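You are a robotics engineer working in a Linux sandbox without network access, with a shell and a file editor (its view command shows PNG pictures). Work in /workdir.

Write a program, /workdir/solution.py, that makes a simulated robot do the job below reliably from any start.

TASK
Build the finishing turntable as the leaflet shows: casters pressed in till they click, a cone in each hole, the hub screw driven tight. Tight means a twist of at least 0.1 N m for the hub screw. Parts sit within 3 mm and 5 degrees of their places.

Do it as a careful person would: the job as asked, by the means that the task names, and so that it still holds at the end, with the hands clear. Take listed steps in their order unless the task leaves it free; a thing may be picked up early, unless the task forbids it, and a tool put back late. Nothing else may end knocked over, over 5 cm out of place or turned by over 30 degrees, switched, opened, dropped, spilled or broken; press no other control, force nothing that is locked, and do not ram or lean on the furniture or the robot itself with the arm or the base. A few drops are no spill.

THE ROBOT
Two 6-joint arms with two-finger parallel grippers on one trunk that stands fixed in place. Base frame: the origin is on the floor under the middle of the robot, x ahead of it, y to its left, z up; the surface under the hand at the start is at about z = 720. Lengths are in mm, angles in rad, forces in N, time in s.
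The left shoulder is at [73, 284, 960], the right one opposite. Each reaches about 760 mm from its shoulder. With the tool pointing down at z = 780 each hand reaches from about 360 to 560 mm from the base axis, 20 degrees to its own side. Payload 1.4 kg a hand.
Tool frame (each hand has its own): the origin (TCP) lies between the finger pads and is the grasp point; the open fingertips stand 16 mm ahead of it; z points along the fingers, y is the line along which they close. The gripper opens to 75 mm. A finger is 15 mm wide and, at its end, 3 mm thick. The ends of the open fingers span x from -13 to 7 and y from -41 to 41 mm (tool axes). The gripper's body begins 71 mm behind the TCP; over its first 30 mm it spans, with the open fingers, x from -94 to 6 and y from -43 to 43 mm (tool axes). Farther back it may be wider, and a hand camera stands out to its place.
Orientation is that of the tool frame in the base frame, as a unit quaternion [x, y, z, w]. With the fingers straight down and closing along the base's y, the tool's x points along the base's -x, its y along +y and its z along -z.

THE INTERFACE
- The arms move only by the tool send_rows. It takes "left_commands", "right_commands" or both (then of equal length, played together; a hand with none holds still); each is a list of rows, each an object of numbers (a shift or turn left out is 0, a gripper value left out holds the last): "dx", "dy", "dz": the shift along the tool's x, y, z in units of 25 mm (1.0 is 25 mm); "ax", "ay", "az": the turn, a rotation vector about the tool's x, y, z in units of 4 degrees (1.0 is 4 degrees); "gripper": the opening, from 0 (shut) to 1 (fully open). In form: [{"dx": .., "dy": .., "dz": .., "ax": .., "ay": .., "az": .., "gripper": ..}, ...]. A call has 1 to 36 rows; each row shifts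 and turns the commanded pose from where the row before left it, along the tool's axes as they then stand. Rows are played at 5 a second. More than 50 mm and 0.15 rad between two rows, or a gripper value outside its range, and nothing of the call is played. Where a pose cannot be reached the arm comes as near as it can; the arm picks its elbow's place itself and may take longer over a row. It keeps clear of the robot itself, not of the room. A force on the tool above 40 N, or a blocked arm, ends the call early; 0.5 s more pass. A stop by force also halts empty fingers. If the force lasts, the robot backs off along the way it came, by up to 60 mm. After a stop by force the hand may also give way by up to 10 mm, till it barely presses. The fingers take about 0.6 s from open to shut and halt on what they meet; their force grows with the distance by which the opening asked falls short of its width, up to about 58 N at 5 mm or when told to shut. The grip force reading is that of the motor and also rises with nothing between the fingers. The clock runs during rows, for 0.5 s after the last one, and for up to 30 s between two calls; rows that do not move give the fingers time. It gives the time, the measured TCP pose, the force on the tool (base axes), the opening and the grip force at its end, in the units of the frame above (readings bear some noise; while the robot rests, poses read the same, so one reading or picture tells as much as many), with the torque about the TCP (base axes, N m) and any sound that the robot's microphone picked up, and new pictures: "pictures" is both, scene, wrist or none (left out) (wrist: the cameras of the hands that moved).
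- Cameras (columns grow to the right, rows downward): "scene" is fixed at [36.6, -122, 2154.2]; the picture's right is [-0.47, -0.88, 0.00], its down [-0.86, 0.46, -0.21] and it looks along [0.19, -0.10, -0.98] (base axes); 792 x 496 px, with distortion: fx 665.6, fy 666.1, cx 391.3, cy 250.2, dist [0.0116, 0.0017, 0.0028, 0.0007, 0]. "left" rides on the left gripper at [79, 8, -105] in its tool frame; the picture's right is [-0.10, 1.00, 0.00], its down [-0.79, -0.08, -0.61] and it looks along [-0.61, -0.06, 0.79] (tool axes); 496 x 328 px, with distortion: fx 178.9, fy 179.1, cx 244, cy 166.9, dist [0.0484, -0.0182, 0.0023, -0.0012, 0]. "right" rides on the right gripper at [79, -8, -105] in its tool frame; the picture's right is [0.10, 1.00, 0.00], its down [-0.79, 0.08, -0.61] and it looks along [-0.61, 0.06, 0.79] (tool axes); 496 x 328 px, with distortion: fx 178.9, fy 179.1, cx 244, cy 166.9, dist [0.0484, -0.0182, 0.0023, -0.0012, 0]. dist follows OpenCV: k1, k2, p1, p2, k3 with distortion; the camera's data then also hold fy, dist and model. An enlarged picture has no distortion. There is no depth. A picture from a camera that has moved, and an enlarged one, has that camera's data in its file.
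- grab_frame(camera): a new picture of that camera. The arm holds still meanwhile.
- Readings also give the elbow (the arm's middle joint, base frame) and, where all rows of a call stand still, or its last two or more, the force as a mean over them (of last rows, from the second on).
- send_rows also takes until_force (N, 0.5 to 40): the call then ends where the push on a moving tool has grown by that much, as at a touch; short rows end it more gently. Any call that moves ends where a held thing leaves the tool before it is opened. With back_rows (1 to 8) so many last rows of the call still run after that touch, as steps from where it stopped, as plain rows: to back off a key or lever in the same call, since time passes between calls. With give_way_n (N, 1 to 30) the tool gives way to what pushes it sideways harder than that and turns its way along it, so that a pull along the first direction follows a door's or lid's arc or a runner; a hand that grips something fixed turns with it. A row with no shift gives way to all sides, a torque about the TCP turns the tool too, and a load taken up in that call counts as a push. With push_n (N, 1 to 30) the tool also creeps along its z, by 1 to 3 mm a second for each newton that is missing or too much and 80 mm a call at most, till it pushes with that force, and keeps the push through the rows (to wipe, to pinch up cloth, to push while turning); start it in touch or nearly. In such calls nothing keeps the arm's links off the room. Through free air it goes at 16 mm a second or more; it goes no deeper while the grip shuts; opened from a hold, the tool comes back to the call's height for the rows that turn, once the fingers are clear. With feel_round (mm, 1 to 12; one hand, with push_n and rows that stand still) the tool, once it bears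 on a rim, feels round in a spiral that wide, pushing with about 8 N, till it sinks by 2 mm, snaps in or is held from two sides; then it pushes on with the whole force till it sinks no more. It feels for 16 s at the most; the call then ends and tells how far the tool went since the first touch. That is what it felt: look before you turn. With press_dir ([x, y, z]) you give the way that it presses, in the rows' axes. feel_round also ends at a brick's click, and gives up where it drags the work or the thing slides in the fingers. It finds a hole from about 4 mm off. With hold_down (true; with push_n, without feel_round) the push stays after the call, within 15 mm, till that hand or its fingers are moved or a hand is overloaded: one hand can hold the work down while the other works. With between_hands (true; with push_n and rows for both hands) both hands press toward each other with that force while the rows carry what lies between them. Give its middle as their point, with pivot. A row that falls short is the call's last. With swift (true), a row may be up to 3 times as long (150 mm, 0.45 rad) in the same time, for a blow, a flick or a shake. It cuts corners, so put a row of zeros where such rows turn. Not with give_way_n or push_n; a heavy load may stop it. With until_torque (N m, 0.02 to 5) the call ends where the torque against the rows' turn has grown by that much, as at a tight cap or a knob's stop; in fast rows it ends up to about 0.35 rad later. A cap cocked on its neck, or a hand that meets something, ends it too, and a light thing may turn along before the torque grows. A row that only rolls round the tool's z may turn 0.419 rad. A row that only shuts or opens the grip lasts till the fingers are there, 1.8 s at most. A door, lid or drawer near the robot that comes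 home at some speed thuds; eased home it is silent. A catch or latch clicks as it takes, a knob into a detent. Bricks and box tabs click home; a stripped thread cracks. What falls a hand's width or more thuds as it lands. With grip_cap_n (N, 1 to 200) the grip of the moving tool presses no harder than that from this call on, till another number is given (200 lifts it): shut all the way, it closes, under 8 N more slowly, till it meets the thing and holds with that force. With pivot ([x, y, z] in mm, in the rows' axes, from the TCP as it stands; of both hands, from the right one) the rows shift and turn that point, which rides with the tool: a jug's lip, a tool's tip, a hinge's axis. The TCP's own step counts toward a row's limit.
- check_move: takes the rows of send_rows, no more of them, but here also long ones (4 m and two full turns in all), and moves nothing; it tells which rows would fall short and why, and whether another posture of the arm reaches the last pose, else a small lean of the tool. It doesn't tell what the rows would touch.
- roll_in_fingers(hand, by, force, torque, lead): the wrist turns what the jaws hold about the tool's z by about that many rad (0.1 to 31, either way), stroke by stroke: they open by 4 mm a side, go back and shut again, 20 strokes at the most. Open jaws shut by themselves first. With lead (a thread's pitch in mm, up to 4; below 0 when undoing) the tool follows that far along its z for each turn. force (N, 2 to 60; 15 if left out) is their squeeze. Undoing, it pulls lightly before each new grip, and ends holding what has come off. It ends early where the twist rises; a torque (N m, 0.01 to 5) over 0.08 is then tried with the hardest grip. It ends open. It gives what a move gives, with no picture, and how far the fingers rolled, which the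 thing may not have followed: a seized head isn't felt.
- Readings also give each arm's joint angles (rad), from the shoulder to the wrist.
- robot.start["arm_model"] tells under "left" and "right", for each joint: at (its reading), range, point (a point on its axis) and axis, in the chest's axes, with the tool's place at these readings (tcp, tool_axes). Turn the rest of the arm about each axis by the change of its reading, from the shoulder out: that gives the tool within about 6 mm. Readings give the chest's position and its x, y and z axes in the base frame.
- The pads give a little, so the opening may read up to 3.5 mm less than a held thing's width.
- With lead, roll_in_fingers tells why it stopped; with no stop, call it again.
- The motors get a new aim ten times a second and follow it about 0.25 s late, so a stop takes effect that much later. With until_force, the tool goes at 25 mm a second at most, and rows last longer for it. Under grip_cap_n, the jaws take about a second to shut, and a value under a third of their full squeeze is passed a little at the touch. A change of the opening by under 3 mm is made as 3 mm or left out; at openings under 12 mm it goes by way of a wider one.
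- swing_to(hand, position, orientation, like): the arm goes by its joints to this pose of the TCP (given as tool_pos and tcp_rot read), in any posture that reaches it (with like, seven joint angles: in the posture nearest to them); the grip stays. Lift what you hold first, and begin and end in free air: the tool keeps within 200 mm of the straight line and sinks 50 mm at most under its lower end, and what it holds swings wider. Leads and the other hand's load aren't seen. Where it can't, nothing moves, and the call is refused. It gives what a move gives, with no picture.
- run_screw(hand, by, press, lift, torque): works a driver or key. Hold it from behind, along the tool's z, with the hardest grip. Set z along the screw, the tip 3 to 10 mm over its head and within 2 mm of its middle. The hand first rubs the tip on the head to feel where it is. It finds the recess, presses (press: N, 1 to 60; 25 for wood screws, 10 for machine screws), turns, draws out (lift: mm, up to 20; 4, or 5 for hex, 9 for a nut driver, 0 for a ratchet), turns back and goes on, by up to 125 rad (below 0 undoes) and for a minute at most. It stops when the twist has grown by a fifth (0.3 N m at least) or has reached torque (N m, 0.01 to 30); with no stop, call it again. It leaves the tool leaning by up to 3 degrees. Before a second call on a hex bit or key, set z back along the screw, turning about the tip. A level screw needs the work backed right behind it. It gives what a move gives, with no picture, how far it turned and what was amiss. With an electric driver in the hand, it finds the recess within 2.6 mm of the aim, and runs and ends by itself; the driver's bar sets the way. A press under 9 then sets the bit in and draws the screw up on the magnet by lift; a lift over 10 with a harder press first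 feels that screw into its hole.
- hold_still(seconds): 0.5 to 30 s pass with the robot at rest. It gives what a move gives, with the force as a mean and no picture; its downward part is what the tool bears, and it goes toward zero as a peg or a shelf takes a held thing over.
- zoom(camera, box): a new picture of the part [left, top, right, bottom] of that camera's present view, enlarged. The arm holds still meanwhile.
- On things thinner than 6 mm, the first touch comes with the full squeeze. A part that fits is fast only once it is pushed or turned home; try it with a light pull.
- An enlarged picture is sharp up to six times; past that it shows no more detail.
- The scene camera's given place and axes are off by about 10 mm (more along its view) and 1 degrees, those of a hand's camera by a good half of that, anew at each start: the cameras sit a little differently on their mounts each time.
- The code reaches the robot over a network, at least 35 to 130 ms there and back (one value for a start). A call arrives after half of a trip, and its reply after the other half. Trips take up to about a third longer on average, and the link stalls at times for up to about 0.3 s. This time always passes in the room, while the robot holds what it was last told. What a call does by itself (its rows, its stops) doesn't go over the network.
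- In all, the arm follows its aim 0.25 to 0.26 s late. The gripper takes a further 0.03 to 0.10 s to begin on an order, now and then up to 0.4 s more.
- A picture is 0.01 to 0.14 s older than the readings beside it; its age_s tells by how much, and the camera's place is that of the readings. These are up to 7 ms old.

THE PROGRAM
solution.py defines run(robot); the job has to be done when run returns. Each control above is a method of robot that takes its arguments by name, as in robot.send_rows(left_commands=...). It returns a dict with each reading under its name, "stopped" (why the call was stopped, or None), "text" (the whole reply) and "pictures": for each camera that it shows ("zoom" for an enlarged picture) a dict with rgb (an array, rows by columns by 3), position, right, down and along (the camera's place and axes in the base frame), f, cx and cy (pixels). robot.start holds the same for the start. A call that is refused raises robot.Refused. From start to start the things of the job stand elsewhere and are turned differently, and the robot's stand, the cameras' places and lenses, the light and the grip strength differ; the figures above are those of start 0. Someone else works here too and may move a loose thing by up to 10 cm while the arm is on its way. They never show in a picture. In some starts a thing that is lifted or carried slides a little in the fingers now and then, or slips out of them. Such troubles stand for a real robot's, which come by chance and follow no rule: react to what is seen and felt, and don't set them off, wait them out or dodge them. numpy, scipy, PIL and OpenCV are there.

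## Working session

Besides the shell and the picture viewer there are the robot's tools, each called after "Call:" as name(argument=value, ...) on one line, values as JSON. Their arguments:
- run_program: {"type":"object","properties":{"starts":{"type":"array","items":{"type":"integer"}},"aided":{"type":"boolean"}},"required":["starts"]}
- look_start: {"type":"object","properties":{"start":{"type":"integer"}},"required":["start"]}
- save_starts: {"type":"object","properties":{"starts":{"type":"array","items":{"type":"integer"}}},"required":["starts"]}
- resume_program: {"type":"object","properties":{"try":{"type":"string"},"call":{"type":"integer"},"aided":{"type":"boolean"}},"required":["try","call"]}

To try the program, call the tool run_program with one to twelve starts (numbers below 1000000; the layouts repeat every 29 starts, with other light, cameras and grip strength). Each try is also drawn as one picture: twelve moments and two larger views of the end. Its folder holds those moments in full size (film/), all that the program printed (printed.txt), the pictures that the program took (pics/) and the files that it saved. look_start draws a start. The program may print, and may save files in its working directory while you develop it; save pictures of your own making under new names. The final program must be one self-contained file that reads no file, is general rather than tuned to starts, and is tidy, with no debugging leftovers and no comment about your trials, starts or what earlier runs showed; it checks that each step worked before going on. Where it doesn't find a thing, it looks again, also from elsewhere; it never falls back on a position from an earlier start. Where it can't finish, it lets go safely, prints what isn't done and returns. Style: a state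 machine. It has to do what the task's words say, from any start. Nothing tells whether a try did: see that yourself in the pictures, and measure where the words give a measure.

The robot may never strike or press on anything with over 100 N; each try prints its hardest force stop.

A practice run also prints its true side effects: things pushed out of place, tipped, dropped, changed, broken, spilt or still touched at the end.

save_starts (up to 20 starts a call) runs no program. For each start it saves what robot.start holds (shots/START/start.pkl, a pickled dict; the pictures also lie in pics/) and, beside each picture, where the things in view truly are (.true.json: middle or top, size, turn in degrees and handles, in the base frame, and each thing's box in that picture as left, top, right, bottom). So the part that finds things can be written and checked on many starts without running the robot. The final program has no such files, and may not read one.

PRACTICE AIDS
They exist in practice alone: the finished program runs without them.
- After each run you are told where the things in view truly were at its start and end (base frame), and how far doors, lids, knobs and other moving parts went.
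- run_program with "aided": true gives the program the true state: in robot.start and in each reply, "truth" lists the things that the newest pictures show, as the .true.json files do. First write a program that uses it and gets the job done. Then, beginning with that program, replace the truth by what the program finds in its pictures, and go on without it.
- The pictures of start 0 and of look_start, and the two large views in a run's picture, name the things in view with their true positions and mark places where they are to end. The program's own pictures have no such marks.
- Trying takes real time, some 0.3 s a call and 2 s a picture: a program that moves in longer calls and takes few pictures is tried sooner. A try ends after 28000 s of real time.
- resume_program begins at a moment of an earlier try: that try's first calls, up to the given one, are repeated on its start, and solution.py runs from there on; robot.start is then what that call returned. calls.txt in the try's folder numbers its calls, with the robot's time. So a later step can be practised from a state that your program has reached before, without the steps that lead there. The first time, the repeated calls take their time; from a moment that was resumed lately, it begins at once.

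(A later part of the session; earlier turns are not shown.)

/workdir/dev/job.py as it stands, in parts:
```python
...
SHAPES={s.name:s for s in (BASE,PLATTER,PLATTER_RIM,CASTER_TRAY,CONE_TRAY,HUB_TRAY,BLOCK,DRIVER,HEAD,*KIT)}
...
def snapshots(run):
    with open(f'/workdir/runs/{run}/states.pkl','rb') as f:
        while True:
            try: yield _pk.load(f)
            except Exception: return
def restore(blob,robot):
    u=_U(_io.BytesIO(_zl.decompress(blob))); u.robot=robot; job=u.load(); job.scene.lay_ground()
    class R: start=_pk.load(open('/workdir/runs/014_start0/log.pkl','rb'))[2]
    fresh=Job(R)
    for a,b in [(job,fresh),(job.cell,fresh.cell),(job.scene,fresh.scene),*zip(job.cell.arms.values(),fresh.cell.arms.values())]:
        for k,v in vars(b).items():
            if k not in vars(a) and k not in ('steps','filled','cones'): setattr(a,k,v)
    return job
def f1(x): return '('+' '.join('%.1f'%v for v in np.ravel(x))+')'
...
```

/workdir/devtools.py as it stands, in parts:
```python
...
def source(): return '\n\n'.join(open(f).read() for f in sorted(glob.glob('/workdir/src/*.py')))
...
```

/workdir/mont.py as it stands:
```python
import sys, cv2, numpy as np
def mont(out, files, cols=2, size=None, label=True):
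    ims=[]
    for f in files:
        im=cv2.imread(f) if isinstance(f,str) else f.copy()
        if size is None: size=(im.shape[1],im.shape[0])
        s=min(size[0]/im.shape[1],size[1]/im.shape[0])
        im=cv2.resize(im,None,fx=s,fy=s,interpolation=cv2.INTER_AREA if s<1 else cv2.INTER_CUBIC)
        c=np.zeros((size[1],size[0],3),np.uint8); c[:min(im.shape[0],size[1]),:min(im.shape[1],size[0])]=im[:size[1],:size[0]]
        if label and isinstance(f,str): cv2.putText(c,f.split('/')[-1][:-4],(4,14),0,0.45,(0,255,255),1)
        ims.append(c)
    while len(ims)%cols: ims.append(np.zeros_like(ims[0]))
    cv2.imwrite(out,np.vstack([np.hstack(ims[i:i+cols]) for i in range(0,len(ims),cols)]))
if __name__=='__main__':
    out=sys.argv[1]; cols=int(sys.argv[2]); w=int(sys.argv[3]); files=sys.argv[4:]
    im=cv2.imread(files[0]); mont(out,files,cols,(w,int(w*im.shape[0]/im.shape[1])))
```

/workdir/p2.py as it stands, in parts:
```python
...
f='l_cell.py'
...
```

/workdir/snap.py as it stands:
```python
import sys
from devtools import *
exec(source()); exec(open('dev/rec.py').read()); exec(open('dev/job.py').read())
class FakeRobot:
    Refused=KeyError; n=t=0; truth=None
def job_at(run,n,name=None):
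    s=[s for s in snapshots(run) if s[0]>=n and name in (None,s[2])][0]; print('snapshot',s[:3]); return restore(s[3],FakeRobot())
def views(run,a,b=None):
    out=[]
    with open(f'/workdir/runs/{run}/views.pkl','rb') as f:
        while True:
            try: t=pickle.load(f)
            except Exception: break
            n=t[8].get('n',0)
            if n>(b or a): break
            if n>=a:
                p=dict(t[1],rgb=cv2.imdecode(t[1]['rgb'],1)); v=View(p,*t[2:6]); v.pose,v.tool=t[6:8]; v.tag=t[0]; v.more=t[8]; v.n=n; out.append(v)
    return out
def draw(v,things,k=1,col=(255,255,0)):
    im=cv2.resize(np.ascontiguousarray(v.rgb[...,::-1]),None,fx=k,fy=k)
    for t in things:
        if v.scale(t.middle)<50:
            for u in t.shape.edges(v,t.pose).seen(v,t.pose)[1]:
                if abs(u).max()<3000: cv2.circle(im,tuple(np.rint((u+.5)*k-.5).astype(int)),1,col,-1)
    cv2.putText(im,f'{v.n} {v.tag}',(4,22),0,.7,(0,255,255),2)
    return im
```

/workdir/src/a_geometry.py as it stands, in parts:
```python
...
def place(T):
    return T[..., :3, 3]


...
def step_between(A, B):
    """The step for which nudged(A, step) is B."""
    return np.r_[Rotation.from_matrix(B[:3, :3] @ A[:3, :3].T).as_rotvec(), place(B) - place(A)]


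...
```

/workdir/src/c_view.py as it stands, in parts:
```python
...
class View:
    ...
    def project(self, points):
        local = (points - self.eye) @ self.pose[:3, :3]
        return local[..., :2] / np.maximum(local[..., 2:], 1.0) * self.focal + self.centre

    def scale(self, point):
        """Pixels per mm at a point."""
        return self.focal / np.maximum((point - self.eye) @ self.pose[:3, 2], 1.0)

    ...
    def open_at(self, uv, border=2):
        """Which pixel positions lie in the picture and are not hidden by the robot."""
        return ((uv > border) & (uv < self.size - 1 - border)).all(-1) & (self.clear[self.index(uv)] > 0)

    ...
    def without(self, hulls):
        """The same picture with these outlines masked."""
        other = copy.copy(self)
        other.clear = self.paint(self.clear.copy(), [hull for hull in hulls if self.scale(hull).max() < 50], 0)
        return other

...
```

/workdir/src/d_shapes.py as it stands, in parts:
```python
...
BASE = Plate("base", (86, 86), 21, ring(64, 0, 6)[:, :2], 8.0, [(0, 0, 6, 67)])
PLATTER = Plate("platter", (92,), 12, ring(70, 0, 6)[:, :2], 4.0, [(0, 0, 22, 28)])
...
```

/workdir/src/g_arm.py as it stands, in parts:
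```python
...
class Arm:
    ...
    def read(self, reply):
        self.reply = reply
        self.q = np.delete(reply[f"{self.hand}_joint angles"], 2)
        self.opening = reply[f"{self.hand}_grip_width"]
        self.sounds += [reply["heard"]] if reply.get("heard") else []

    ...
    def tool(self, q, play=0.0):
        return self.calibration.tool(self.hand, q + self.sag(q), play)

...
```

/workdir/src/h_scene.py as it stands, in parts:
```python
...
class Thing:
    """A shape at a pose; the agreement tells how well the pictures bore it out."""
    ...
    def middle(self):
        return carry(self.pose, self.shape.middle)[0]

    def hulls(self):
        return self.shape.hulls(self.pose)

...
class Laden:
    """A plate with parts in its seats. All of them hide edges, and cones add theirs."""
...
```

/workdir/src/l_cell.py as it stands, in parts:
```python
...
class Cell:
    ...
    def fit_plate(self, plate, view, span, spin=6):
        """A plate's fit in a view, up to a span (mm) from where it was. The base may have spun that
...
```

```bash
cd /workdir && sed -n 198,262p src/c_view.py; sed -n 1,30p src/d_shapes.py; cat src/f_plates.py; python -m pyflakes solution.py 2>&1 | head; cat t16.py; cat o.sh
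```

```text
    merit = peak * np.tanh(strength[:, 1:-1] / 0.15) * np.exp(-0.5 * (offsets[1:-1] / (0.7 * reach)) ** 2)
    best, rows = merit.argmax(1) + 1, np.arange(len(uv))
    before, at, after = slope[rows, best - 1], slope[rows, best], slope[rows, best + 1]
    fraction = np.clip(0.5 * (before - after) / np.minimum(before - 2 * at + after, -1e-6), -1, 1)
    return offsets[best] + 0.5 * fraction, strength[rows, best] * (merit.max(1) > 0)


def edge_score(edges, poses, view, gap_mm):
    """For each of many poses, how well the edges part different colours; hidden points count as fair."""
    world, uv, normal = edges.seen(view, poses)
    across = normal * np.maximum(gap_mm * view.scale(world), 1.0)[..., None]
    strength = edge_strength(sample(view.smooth, uv - across), sample(view.smooth, uv + across), edges.contrast)
    return np.where(view.open_at(uv), np.tanh(strength / 0.2), 0.3).mean(-1)


class Fit:
    """A fitted pose, the information (6 x 6) that the pictures gave, the share of the shape's edge
    points that were in sight, their number to a view, and the share of them that met an edge."""

    def __init__(self, pose, information=np.zeros((6, 6)), in_sight=0.0, count=0, support=0.0):
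        self.pose, self.information, self.in_sight, self.count, self.support = pose, information, in_sight, count, support


def spread_matrix(degrees, mm, axes=None):
    """Inverse covariance of a pose step with the given spreads, along the given axes."""
    weights = np.diag(1 / np.r_[np.radians(np.broadcast_to(degrees, 3)), np.broadcast_to(mm, 3)] ** 2)
    frame = np.kron(np.eye(2), np.eye(3) if axes is None else axes)
    return frame @ weights @ frame.T


def fit_pose(shape, start, views, prior, reaches=(3.0, 2.0, 1.2, 0.8), anchor=None):
    """Fit a shape's edges in the views, searching as far as the reaches (mm) in turn.
    The prior is an inverse covariance about the anchor pose (or the start)."""
    T, anchor = start, start if anchor is None else anchor
    for reach_mm in reaches:
        rows, gaps, weights, widths, shares = [], [], [], [], []
        for view in views:
            edges = shape.edges(view, T)
            world, uv, normal = edges.seen(view, T)
            keep = view.open_at(uv)
            shares.append(keep.mean())
            if keep.sum() < 5:
                continue
            world, uv, normal = world[keep], uv[keep], normal[keep]
            scale = view.scale(world)
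            reach = float(np.clip(reach_mm * np.median(scale), 1.5, 30))
            gap, strength = find_edges(view, uv, normal, edges.contrast[keep], reach)
            lateral = np.c_[normal, -(normal * (uv - view.centre)).sum(1) / view.focal]
            push = lateral @ view.pose[:3, :3].T * scale[:, None]
            noise = np.hypot(0.5, 0.15 * scale)
            rows.append(np.c_[np.cross(world - place(T), push), push] / noise[:, None])
            gaps.append(gap / noise)
            weights.append(np.tanh(strength / 0.07) ** 2)
            widths.append(np.maximum(0.35 * reach / noise, 1.0))
        if not rows:
            return Fit(T)
        J, gap, weight, width = (np.concatenate(v) for v in (rows, gaps, weights, widths))
        step, pull = np.zeros(6), step_between(T, anchor)
        for slack in (2.0, 1.4, 1.0, 1.0):
            trust = 0.3 * weight / (1 + ((gap - J @ step) / (width * slack)) ** 2) ** 2
            information = J.T @ (J * trust[:, None])
            step = np.linalg.solve(information + prior, J.T @ (trust * gap) + prior @ pull)
        T = nudged(T, step)
    support = float(np.mean(weight * np.exp(-0.5 * ((gap - J @ step) / 1.3) ** 2)))
    return Fit(T, information, max(shares), len(gap) / len(rows), support)
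# ---------------------------------------------------------------- shapes of the kit and the hand

TABLE = 720.0


def box_distance(points, low, high):
    outside = np.maximum(np.asarray(low) - points, points - np.asarray(high))
    return length(np.maximum(outside, 0)) + np.minimum(outside.max(-1), 0)


def pillar_distance(points, x, y, radius, low, high):
    flat = np.stack([np.hypot(points[..., 0] - x, points[..., 1] - y), points[..., 2]], -1)
    return box_distance(flat, (-1e3, low), (radius, high))


class Plate:
    """A flat wooden part with holes; its origin is the middle of its underside.
    Pillars and screw heads on it are given as x, y, radius and height of the top."""

    def __init__(self, name, half, thickness, holes, hole_radius, pillars=()):
        self.name, self.half, self.thickness, self.pillars = name, half, thickness, pillars
        self.holes, self.hole_radius = np.array(holes, float).reshape(-1, 2), hole_radius
        self.turns = 6 if len(half) == 1 else 2
        if len(half) == 1:
            self.rim = ring(half[0], thickness, 40)
            self.outline = Edges.circle(half[0], thickness, 90, contrast=-1)
        else:
            self.rim = np.array([[a * half[0], b * half[1], thickness] for a, b in ((1, 1), (-1, 1), (-1, -1), (1, -1))])
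            self.outline = Edges.join([Edges.line(a, b, unit((a + b) * [1, 1, 0]), 20, -1)
                                       for a, b in zip(self.rim, np.roll(self.rim, -1, 0))])
# ---------------------------------------------------------------- finding the wooden plates

def find_holes(view, height):
    """Dark round spots in wood, as rows of x, y and radius on a level plane."""
    red = view.smooth[..., 0]
    size = int(np.clip(26 * view.scale(view.at_height(view.size / 2, height)), 25, 121)) | 1
    around = cv2.morphologyEx(red, cv2.MORPH_CLOSE, np.ones((size, size), np.uint8))
    dark = ((red < 0.66 * around) & (around > 50) & (view.clear > 0)).astype(np.uint8)
    holes = []
    for contour in cv2.findContours(dark, cv2.RETR_LIST, cv2.CHAIN_APPROX_NONE)[0]:
        if not 8 <= len(contour) <= 4 * size:
            continue
        rim = view.at_height(contour[:, 0], height)[:, :2]
        middle = (rim.min(0) + rim.max(0)) / 2
        radii = length(rim - middle)
        radius = radii.mean() + 0.5 / view.scale(np.r_[middle, height])
        if 2.5 < radius < 11.5 and radii.std() < 0.22 * radius:
            holes.append(np.r_[middle, radius])
    return np.array(holes).reshape(-1, 3)


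def match_holes(plate, holes, least):
    """Ways to lay a plate's hole pattern on found holes: (pattern indices, found holes, heading, middle)."""
    found = holes[abs(holes[:, 2] / plate.hole_radius - 1) < 0.3]
    if not least <= len(found) <= 40:
        return []
    spots, pattern = found[:, 0] + 1j * found[:, 1], plate.holes[:, 0] + 1j * plate.holes[:, 1]
    i, j = np.triu_indices(len(spots), 1)
    a, b = np.nonzero(~np.eye(len(pattern), dtype=bool))
    factor = (spots[j] - spots[i])[:, None] / (pattern[b] - pattern[a])
    middle = spots[i][:, None] - factor * pattern[a]
    fits = abs(abs(factor) - 1) < 0.14
    factor, middle = factor[fits], middle[fits]
    gaps = abs((middle[:, None] + factor[:, None] * pattern)[..., None] - spots)
    near = gaps.min(2) < 7.0
    matches = []
    for k in np.argsort(-(near * (1 - gaps.min(2) / 30)).sum(1)):
        if near[k].sum() < least or len(matches) == 3:
            break
        if all(abs(middle[k] - other[3]) > 20 for other in matches):
            matches.append((np.nonzero(near[k])[0], found[gaps[k].argmin(1)[near[k]]], np.angle(factor[k]), middle[k]))
    return matches


def find_plate(plate, view, holes, height, spread=(4.0, 15.0)):
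    """The best fit of a plate whose underside is at about the given height, or None."""
    best = None
    prior = spread_matrix((spread[0], spread[0], 60), (100, 100, spread[1]))
    for indices, found, heading, middle in match_holes(plate, holes, 4):
        pixels = view.project(np.c_[found[:, :2], np.full(len(found), height + plate.thickness)])
        level = T = leaning([middle.real, middle.imag, height], np.degrees(heading), 0)
        points = np.array([plate.hole(index) for index in indices])
        for _ in range(4):
            gap = (pixels - view.project(carry(T, points))).ravel()
            J = np.array([(view.project(carry(nudged(T, 1e-4 * e), points)) - pixels).ravel() + gap
                          for e in np.eye(6)]).T / 1e-4
            T = nudged(T, np.linalg.solve(J.T @ J + prior, J.T @ gap + prior @ step_between(T, level)))
        square = len(plate.half) == 2 and plate.half[0] == plate.half[1]
        for angle in (0, 60, 120) if square else (0,):
            start = T @ turn(2, np.radians(angle))
            fit = fit_pose(plate, start, [view], prior, (2.5, 1.5, 1.0), level @ turn(2, np.radians(angle)))
            if fit.in_sight > 0.45 and fit.support > 0.55 and (best is None or fit.support > best.support):
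                best = fit
    return best


LEVEL = spread_matrix((0.05, 0.05, 30), (30, 30, 0.1))


def find_outline(plate, views, ignored, height, headings):
    """A plate's fit at the likeliest of some headings, told by its outline against the table, or None.
    The ignored cells of the coarse raster speak neither for nor against it."""
    seen, bare = from_above(views, height + plate.thickness, BARE)
    wooden = np.where((seen > 0.05) & ~ignored, 1 - 2 * bare, 0).astype(np.float32)
    span = COARSE.cell * np.arange(-34, 35)
    trials = []
    for heading in headings:
        depth = plate.distance(carry(turn(2, -np.radians(heading)), grid(span, span, plate.middle[:, 2]))).reshape(len(span), -1)
        inside, around = depth < -2, (depth > 4) & (depth < 20)
        match = cv2.filter2D(wooden, -1, (inside / inside.sum() - around / around.sum()).astype(np.float32))
        cell = np.unravel_index(match.argmax(), match.shape)
        trials.append((match.max(), leaning([*(COARSE.LOW + COARSE.cell * np.array(cell)), height], heading, 0)))
    match, start = max(trials, key=lambda trial: trial[0])
    fits = [fit_pose(plate, start @ turn(2, angle), views, LEVEL, (8.0, 4.0, 2.0, 1.2)) for angle in (0, np.pi)]
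    return max(fits, key=lambda fit: fit.support) if match > 0.7 else None


def cone_votes(view, poses):
    """How yellow (-1 to 1; 0 if hidden) a view is where cones would stand at these poses."""
    uv = view.project(carry(poses, CONE.points[CONE.points[:, 2] > 9]))
    return (view.open_at(uv) * (2 * sample(view.colours()[..., YELLOW].copy(), uv) - 1)).mean(-1)


def turn_platter(view, T, filled):
    """The platter's pose, turned to suit the cones and empty holes that a view shows;
    filled tells in which holes cones are expected."""
    angles = np.arange(0, 360, 1.5)
    turned = T @ turn(2, np.radians(angles))
    poses = turned @ shift(*PLATTER.hole(0))
    cones = cone_votes(view, poses @ shift(z=-8))
    holes = edge_score(Edges.circle(PLATTER.hole_radius, 0, 16, contrast=1), poses, view.without_yellow(), 1.3) - 0.3
    away = np.minimum(angles, 360 - angles)
    merit = -0.15 * np.minimum(away / 15, 1) - 0.15 * np.minimum(away / 60, 1.5)
    for k, full in enumerate(filled):
        merit += np.roll(np.maximum(cones * (1 if full else 0.6), holes * (0.6 if full else 1)), -k * len(angles) // 6)
    return turned[merit.argmax()]


def find_driver(views):
    """The poses of the driver's block and of the driver standing in it, or None."""
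    bars = []
    for view in views:
        maps = view.colours()
        beside_green = cv2.dilate((maps[..., GREEN] > 0.7).astype(np.uint8), disc(view.focal / 18))
        rows, columns = np.nonzero(maps[..., RED] * beside_green * view.clear)
        if len(rows) > 3:
            bars.append((view, view.at_height([np.median(columns), np.median(rows)], DRIVER.REST + DRIVER.BAR[:, 2].mean())))
    if not bars:
        return None
    views, bar = [view for view, _ in bars], np.median([point for _, point in bars], axis=0)
    across = np.arange(-45, 46, 3.0)
    spots = grid(bar[0] + across, bar[1] + across, [TABLE], range(0, 180, 10))
    poses = leaning(spots[:, :3], spots[:, 3], 0)
    scores = np.zeros(len(poses))
    for heading in range(0, 180, 10):
        some = spots[:, 3] == heading
        scores[some] = sum(edge_score(BLOCK.edges(view, placed(poses[some][0], bar * [1, 1, 0] + [0, 0, TABLE])), poses[some], view, 3.0)
                           for view in views)
    block = fit_pose(BLOCK, poses[scores.argmax()], views, LEVEL, (5.0, 3.0, 1.5, 1.0))
    away = place(block.pose) - bar
    start = leaning([*place(block.pose)[:2], DRIVER.REST], np.degrees(np.arctan2(away[1], away[0])), 0)
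    driver = fit_pose(DRIVER, start, views, spread_matrix((0.5, 0.5, 10), 0.5))
    return (block.pose, driver.pose) if block.support > 0.35 else None


def pin(view, shape, pose, others):
    """Shift a view's camera so that it shows a shape at its pose; other things help to find it."""
    across = np.arange(-7, 7.1, 0.7)
    moves = shift(*(grid(across, across, [0]) @ view.pose[:3, :3].T).T)
    scores = sum(edge_score(thing.edges(view, T), moves @ T, view, 0.8) for thing, T in [(shape, pose), *others])
    view.pose = inverse(moves[scores.argmax()]) @ view.pose
    fit = fit_pose(shape, pose, [view], spread_matrix(1, (2, 2, 0.3), view.pose[:3, :3]), (2.0, 1.2, 0.8, 0.6))
    view.pose = shift(*(carry(pose, shape.middle) - carry(fit.pose, shape.middle))[0]) @ view.pose
    return fit.support


def find_bit(views, guess, span):
    """The pose of the driver's bit, up to a span (mm) off the guess, and how well the views bear it out."""
    lines = []
    for view in views:
        sight = unit((place(guess) - view.eye) * [1, 1, 0])
        poses = np.array([nudged(guess, np.r_[sight * np.radians(lean), np.cross([0, 0, offset], sight)])
                          for offset, lean in grid(np.arange(-span, span, 0.4), np.arange(-4, 4.1, 0.4))])
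        start = poses[edge_score(SHAFT.edges(view, guess), poses, view, 0.6).argmax()]
        lines.append(fit_pose(SHAFT, start, [view], spread_matrix(1, (3, 3, 0.1)), (1.5, 1, 0.6)))
    information = spread_matrix(4, (10, 10, 0.01)) + sum(line.information for line in lines)
    pose = nudged(guess, np.linalg.solve(information, sum(line.information @ step_between(guess, line.pose) for line in lines)))
    poses = pose @ shift(z=np.arange(-span, span, 0.4))
    pose = poses[sum(edge_score(BIT.edges(view, pose), poses, view, 0.8) for view in views).argmax()]
    pose = fit_pose(BIT, pose, views, spread_matrix(0.01, (0.01, 0.01, 2)), (1.5, 1, 0.6)).pose
    return pose, min(line.support for line in lines)
python3.13: No module named pyflakes
from data import *
import resource
from t8 import truth_things
for run in sys.argv[1:]:
    c=load_cell(run); sc=c.scene; sc.loose=[]; V=[v for v in kept(run,View) if v.tag=='survey']
    for v in V: c.calibration.locate(v)
    t0=time.time(); c.notice(V,dict(KIT),np.array([200.0, -130.0, TABLE]), 720); TT=truth_things(c,run)
    print(run,'%.0fs'%(time.time()-t0),len(V),resource.getrusage(0).ru_maxrss//1024)
    for t in TT:
        p=min([p for p in sc.loose if p.shape is t.shape],key=lambda p:length(p.middle-t.middle),default=None)
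        if p is None or length(p.middle-t.middle)>15: print('  missed',t.shape.name,t.middle.round(),t.t['tilt'])
    for p in sc.loose:
        if p.shape is SCREW or min(length(p.middle-t.middle) for t in TT if t.shape is p.shape)>15: print('  extra',p.shape.name,p.middle.round(),'%.2f'%p.agreement)
#!/bin/bash
# o.sh RUN FROM TO : print a run's log compactly
sed -n "${2:-1},${3:-\$}p" /workdir/runs/$1/out.txt | sed 's/  */ /g; s/np.float64//g' | cut -c1-${4:-220}
```

```bash
cd /workdir && cat > lint.py <<'EOF'
import ast,builtins,sys,symtable,re
from devtools import source
s=source(); tree=ast.parse(s)
top=symtable.symtable(s,'s','exec'); G={x.get_name() for x in top.get_symbols() if x.is_assigned() or x.is_imported() or x.is_namespace()}
def walk(t):
    for x in t.get_symbols():
        if x.is_global() and x.is_referenced() and x.get_name() not in G and not hasattr(builtins,x.get_name()): print('undefined',x.get_name(),t.get_name())
        if t.get_type()=='function' and x.is_local() and x.is_assigned() and not x.is_referenced() and x.get_name()!='_' and not any(x.get_name() in [y.get_name() for y in c.get_symbols()] for c in t.get_children()): print('unused local',x.get_name(),t.get_name())
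        if t.get_type()=='function' and x.is_parameter() and not x.is_referenced() and x.get_name() not in('self','.0') and not any(x.get_name() in [y.get_name() for y in c.get_symbols()] for c in t.get_children()): print('unused param',x.get_name(),t.get_name())
    for c in t.get_children(): walk(c)
walk(top)
used={n.attr for n in ast.walk(tree) if isinstance(n,ast.Attribute) and isinstance(n.ctx,ast.Load)}
defined={n.attr for n in ast.walk(tree) if isinstance(n,ast.Attribute) and isinstance(n.ctx,ast.Store)}|{n.name for n in ast.walk(tree) if isinstance(n,ast.FunctionDef)}
for c in ast.walk(tree):
    if isinstance(c,ast.ClassDef):
        for b in c.body:
            if isinstance(b,ast.Assign): defined|={n.id for t in b.targets for n in ast.walk(t) if isinstance(n,ast.Name)}
import numpy as np,cv2
from scipy.spatial.transform import Rotation
known=set(dir(np))|set(dir(cv2))|set(dir(np.ndarray))|set(dir(list))|set(dir(dict))|set(dir(str))|set(dir(Rotation))|set(dir(np.linalg))|set(dir(np.add))
print('unknown attrs',sorted(used-defined-known))
names={n.id for n in ast.walk(tree) if isinstance(n,ast.Name) and isinstance(n.ctx,ast.Load)}
print('never used',sorted((defined|G)-used-names))
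print('long lines',sum(len(l)>130 for l in s.split('\n')),'total',len(s.split('\n')))
EOF
python lint.py; grep -n "keep\|def " dev/rec.py | head -30
```

```text
unused local name genexpr
unused param view edges
unused param T edges
unused param T hulls
unused param T hulls
unused param T hulls
unused param opening hulls
unused param margin hulls
unused local side hulls
unused local z hulls
unused local thickness hulls
unused param points distance
unused local spot split_moved
unused local start find_outline
unused local sight find_bit
unused local middles seeds
unused local eye find_parts
unused local start __init__
unused local arms sight
unused local view are_filled
unused param impatience detours
unknown attrs ['Refused', 'send_rows', 'start', 'swing_to', 'zoom']
never used ['KIT', '__getitem__', 'check', 'choose', 'click', 'drive', 'examine', 'fetch_driver', 'finish', 'give_up', 'recover', 'return_driver', 'search', 'seat_bit', 'set_down', 'take']
long lines 13 total 2888
5:    def __init__(s, robot):
8:    def __getattr__(s, name):
10:        def call(**k):
21:def extra(reply):
24:def keep(tag, view, **more):
27:def run(robot):
```

```bash
cd /workdir && ls runs | tail -30; cat > t30.py <<'EOF'
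exec(open('snap.py').read())
run=sys.argv[1]
for s in snapshots(run): print(s[0],s[2],end='; ')
EOF
python t30.py 029_start0 | cut -c1-2500
```

```text
014_start25
014_start26
014_start4
014_start9
015_start0
015_start11
015_start17
016_start11
016_start17
017_start0
018_start0
018_start14
018_start7
019_start0
020_start0
021_start0
021_start1
021_start2
021_start4
022_start0
023_start0
024_start0
025_start0
026_start0
027_start0
028_start0
029_start0
029_start1
029_start3
029_start5
59 CHOOSE; 59 EXAMINE; 63 TAKE; 74 CARRY; 77 INSERT; 134 CLICK; 147 CHOOSE; 147 EXAMINE; 151 TAKE; 165 CARRY; 168 INSERT; 216 CLICK; 227 CHOOSE; 227 EXAMINE; 231 TAKE; 241 CARRY; 244 INSERT; 258 CLICK; 268 CHOOSE; 268 EXAMINE; 272 TAKE; 282 CARRY; 285 INSERT; 359 CLICK; 369 CHOOSE; 369 EXAMINE; 373 TAKE; 388 CARRY; 391 INSERT; 410 CLICK; 420 CHOOSE; 420 EXAMINE; 424 TAKE; 438 CARRY; 441 INSERT; 483 CLICK; 496 CHOOSE; 496 EXAMINE; 500 TAKE; 510 CARRY; 513 INSERT; 617 CHECK; 623 CHOOSE; 623 EXAMINE; 626 TAKE; 638 CARRY; 642 INSERT; 811 RECOVER; 813 CARRY; 816 SET_DOWN; 825 CHOOSE; 825 EXAMINE; 827 TAKE; 848 CARRY; 852 INSERT; 884 CHECK; 887 CHOOSE; 887 EXAMINE; 891 TAKE; 897 RECOVER; 902 CHOOSE; 902 EXAMINE; 906 TAKE; 919 CARRY; 922 INSERT; 949 CHECK; 955 CHOOSE; 955 EXAMINE; 959 TAKE; 966 RECOVER; 971 CHOOSE; 971 EXAMINE; 975 TAKE; 986 CARRY; 989 INSERT; 1036 CHECK; 1042 CHOOSE; 1042 EXAMINE; 1047 TAKE; 1068 CARRY; 1069 RECOVER; 1074 CARRY; 1075 RECOVER; 1077 CARRY; 1078 RECOVER; 1080 CARRY; 1081 RECOVER; 1083 CARRY; 1084 RECOVER; 1086 CARRY; 1087 RECOVER; 1089 CARRY; 1090 RECOVER; 1092 CARRY; 1093 RECOVER; 1095 CARRY; 1096 RECOVER; 1098 CARRY; 1099 RECOVER; 1101 CARRY; 1102 RECOVER; 1104 CARRY; 1105 RECOVER; 1107 CARRY; 1108 RECOVER; 1110 CARRY; 1111 RECOVER; 1113 CARRY; 1114 RECOVER; 1116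 CARRY; 1117 RECOVER; 1119 CARRY; 1120 RECOVER; 1122 CARRY; 1123 RECOVER; 1125 CARRY; 1126 RECOVER; 1128 CARRY; 1129 RECOVER; 1131 CARRY; 1132 RECOVER; 1134 CARRY; 1135 RECOVER; 1137 CARRY; 1138 RECOVER; 1140 CARRY; 1141 RECOVER; 1143 CARRY; 1144 RECOVER; 1146 CARRY; 1147 RECOVER; 1149 CARRY; 1150 RECOVER; 1152 CARRY; 1153 RECOVER; 1155 CARRY; 1156 RECOVER; 1158 CARRY; 1159 RECOVER; 1161 CARRY; 1162 RECOVER; 1164 CARRY; 1165 RECOVER; 1167 CARRY; 1168 RECOVER; 1170 CARRY; 1171 RECOVER; 1173 CARRY; 1174 RECOVER; 1176 CARRY; 1177 RECOVER; 1179 CARRY; 1180 RECOVER; 1182 CARRY; 1183 RECOVER; 1185 CARRY; 1186 RECOVER; 1188 CARRY; 1189 RECOVER; 1191 CARRY; 1192 RECOVER; 1194 CARRY; 1195 RECOVER; 1197 CARRY; 1198 RECOVER; 1198 GIVE_UP; 1198 CARRY; 1199 RECOVER; 1201 GIVE_UP; 1201 CARRY; 1202 RECOVER; 1204 GIVE_UP; 1204 CARRY; 1205 RECOVER; 1207 GIVE_UP; 1207 CARRY; 1208 RECOVER; 1210 GIVE_UP; 1210 CARRY; 1211 RECOVER; 1213 GIVE_UP; 
```

```bash
cd /workdir && cat > t31.py <<'EOF'
exec(open('snap.py').read())
run,a,b,stride=sys.argv[1],*map(int,sys.argv[2:5]); plate={'P':PLATTER,'B':BASE}[sys.argv[5]]
S=list(snapshots(run)); ims=[]
V=[v for v in views(run,a,b) if v.tag in('INSERT','CHECK','CARRY','CLICK')]
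last=None;k=0
for v in V:
    s=[s for s in S if s[0]<v.n][-1]
    if last!=s[0]: job=restore(s[3],FakeRobot()); last=s[0]
    sc=job.scene
    if plate not in sc.fixtures: continue
    if v.scale(sc.fixtures[plate].middle)*150>v.size[0]*1.2 or not (v.open_at(v.project(sc.fixtures[plate].middle[None]),-100)|True): continue
    k+=1
    if k%stride: continue
    for arm in job.cell.arms.values(): arm.held=None
    if v.more.get('held'): v=v.without(SHAPES[v.more['held'][0]].hulls(v.tool@v.more['held'][1])); 
    t0=time.time(); f=job.cell.fit_plate(plate,v,8)
    n=[x for x in sc.fitted if x.plate is plate]
    print(v.n,v.tag,len(n),'sup %.2f sight %.2f'%(f.support,f.in_sight),f1(step_between(sc.fixtures[plate].pose,f.pose)[2:]*[57.3,1,1,1]),'%.1fs'%(time.time()-t0))
    ims.append(cv2.resize(draw(v,[Thing(Laden(plate,n),f.pose) if 0 else type('T',(),dict(shape=Laden(plate,n),pose=f.pose,middle=place(f.pose)))]),(496,328)))
ims=ims[:16]
while len(ims)%4: ims.append(ims[0]*0)
cv2.imwrite('view/a.png',np.vstack([np.hstack(ims[i:i+4]) for i in range(0,len(ims),4)]))
EOF
python s.py 029_start1 | cut -c1-150; python t31.py 029_start1 600 2000 5 P
```

```text
== 029_start1
#0 0s caster16:
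#58 102s caster16: E[r1 10/10] T C[r1 10/10] I-------+ K"snap
#265 394s caster15: E !right arm was stopped: stopped in row ! R
#274 414s caster15: E[r1 0/0] T C[r1 0/0] I-+ K"snap
#338 510s caster14: E[r1 5/5] T C[r0 6/6] I+ K"snap
#394 606s caster13: E[r3 20/20] T C[r1 20/20] I---+ K"snap
#493 737s caster12: E[l4 25/25] T C[l2 26/26] I+ K"snap
#549 832s caster11: E[r1 0/0] T C[r0 1/1] I-+ K"snap
#616 929s sleeve10: E[l2 20/20] T C[l1 20/20] I-+ CH(0.7 0.1 0.74)
#687 1042s platter9: E[l2 20/20] T C[l1 20/20] I+ CH
#722 1110s cone8: E[r4 25/25] T C[r2 25/27] I--+ CH(1.0 0.1 0.72)
#811 1226s cone7: E[r3 20/20] T C[r1 20/19] I--+ CH(1.4 0.3 0.67)
#902 1348s cone6: E[r1 0/0] T C[r0 0/2] I-+ CH(1.1 0.8 0.41)
#966 1436s cone5: E[r1 0/0] T C[r1 0/1] I-+ CH(0.9 0.7 0.61)
#1023 1515s cone4: E[r3 20/20] T C[r1 21/21] I+ CH(1.0 0.4 0.75)
#1081 1601s cone3: E[r1 0/0] T C[r6 1/1] I- C[r13 1/0] I-------------- !cone didn't go into its seat! R C SD
#1460 2061s cone3: E S
#1471 2084s cone3: S
#1478 2094s cone3: S
#1484 2099s cone3: S
#1490 2103s cone3: E[r1 0/0] T C[r1 1/3] I-------------- !cone didn't go into its seat! R C SD
#1887 2597s cone3: E[l4 8/30] T C[l7 8/29] C[l11 17/28] I-- C[l13 27/26] I-------------- !cone didn't go into its seat! R C SD
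#2324 3160s cone3: E S
#2334 3173s cone3: E[l4 25/25] T C[l2 26/25] I-------------- !cone didn't go into its seat! R C SD
#2678 3606s cone3: E[l6 8/30] T C[l12 8/30] C[l13 17/30] I-------------- !cone didn't go into its seat! R C SD
#3043 4091s cone3: E[l4 13/25] T C[l4 13/25] I-------------- !cone didn't go into its seat! R C SD
#3481 4640s cone3: E[l4 8/30] T C[l14 8/28] I++-----+------ !cone didn't go into its seat! R C SD
#3876 5136s cone3: E[l3 13/25] T C[l2 12/26] I+ CH(0.8 0.6 0.38)
#3933 5227s washer2: E[l9 10/10] T C[l2 11/11] I+-+-+ CH !platter had moved! R CH(1.4 7.4 0.19) !washer doesn't sit in its place! E[r1 5/5] T C[r11 6/
#4370 5799s washer2: E[r3 15/15] T !washer isn't under hand! R
#4389 5850s washer2: E[r4 20/20] T C[r2 19/19] I+ CH(0.8 0.1 0.80)
#4430 5930s screw1: E[l19 46/35] T C[l26 46/35] I-+--- C[l41 TAB81 36/45] SD
#4588 6152s screw1: E[l20 46/35] T C[l14 46/34] I- !left arm was stopped: stopped in row 4! R C[l46 TAB81 41/46] SD
#4663 6268s screw1: E[l34 TAB81 1/1] T C[l39 TAB81 1/2] SD
#4699 6330s screw1: E[r24 41/40] T C[r2 41/31] I-------------+ !screw didn't go into its seat! R C !there is no place for held screw! R C[r2 29/29] I+
#5197 6969s 0: FETCH_DRIVER SEAT_BIT DRIVE"click RETURN_DRIVER FINAL_CHECK !The turntable is built.!
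END t 7096 calls 5251 cpu 347 mem 319Traceback (most recent call last):
  File "/workdir/t31.py", line 16, in <module>
    t0=time.time(); f=job.cell.fit_plate(plate,v,8)
       ^^^^
NameError: name 'time' is not defined. Did you mean: '_time'? Or did you forget to import 'time'?
```

```bash
cd /workdir && sed -i 's/^import sys$/import sys,time/' snap.py && python t31.py 029_start1 760 3950 22 P
```

```text
926 INSERT 2 sup 0.66 sight 0.82 (0.0 0.2 0.1 0.1) 0.1s
1010 INSERT 3 sup 0.55 sight 0.96 (-0.1 0.4 0.1 -0.2) 0.1s
1131 INSERT 5 sup 0.49 sight 0.53 (0.4 -0.6 0.5 0.1) 0.1s
1202 INSERT 5 sup 0.47 sight 0.61 (0.2 0.1 0.1 0.8) 0.1s
1291 INSERT 5 sup 0.46 sight 0.60 (0.0 -0.3 -0.7 0.4) 0.1s
1376 INSERT 5 sup 0.47 sight 0.62 (0.1 0.4 0.7 0.9) 0.1s
1514 INSERT 5 sup 0.50 sight 0.93 (-76.8 0.0 2.3 -0.6) 0.1s
1610 INSERT 5 sup 0.43 sight 0.98 (-7.2 2.0 -0.9 -0.2) 0.1s
1709 INSERT 5 sup 0.40 sight 1.00 (3.8 1.2 1.9 0.1) 0.1s
1800 INSERT 5 sup 0.41 sight 0.97 (7.4 1.7 1.7 0.3) 0.1s
1926 INSERT 5 sup 0.51 sight 0.57 (-31.1 -1.9 -0.3 0.3) 0.1s
2102 INSERT 5 sup 0.54 sight 0.72 (0.0 -1.0 2.1 -0.3) 0.1s
2260 INSERT 5 sup 0.60 sight 0.30 (-0.2 -2.2 3.0 -0.5) 0.1s
2405 INSERT 5 sup 0.49 sight 0.62 (2.1 0.4 -0.0 -0.5) 0.1s
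2574 INSERT 5 sup 0.60 sight 0.51 (-53.9 0.1 0.3 -0.7) 0.1s
2730 INSERT 5 sup 0.16 sight 0.32 (10.0 -0.3 -0.5 -1.1) 0.1s
2834 INSERT 5 sup 0.18 sight 0.36 (10.0 1.3 1.2 0.9) 0.1s
2917 INSERT 5 sup 0.25 sight 0.35 (9.8 2.0 1.2 1.2) 0.1s
3005 INSERT 5 sup 0.20 sight 0.36 (8.9 2.5 1.6 1.7) 0.1s
3145 INSERT 5 sup 0.49 sight 0.42 (-33.8 2.1 -4.3 -0.5) 0.1s
3249 INSERT 5 sup 0.40 sight 0.50 (-30.3 -0.2 1.0 0.5) 0.1s
3352 INSERT 5 sup 0.39 sight 0.91 (15.5 1.0 -3.1 -2.2) 0.1s
3452 INSERT 5 sup 0.38 sight 0.86 (13.9 2.2 -4.7 -2.0) 0.1s
3645 INSERT 5 sup 0.53 sight 0.59 (0.5 -0.3 -0.7 1.6) 0.1s
3845 INSERT 5 sup 0.49 sight 0.49 (-12.6 1.1 -4.8 0.7) 0.1s
```

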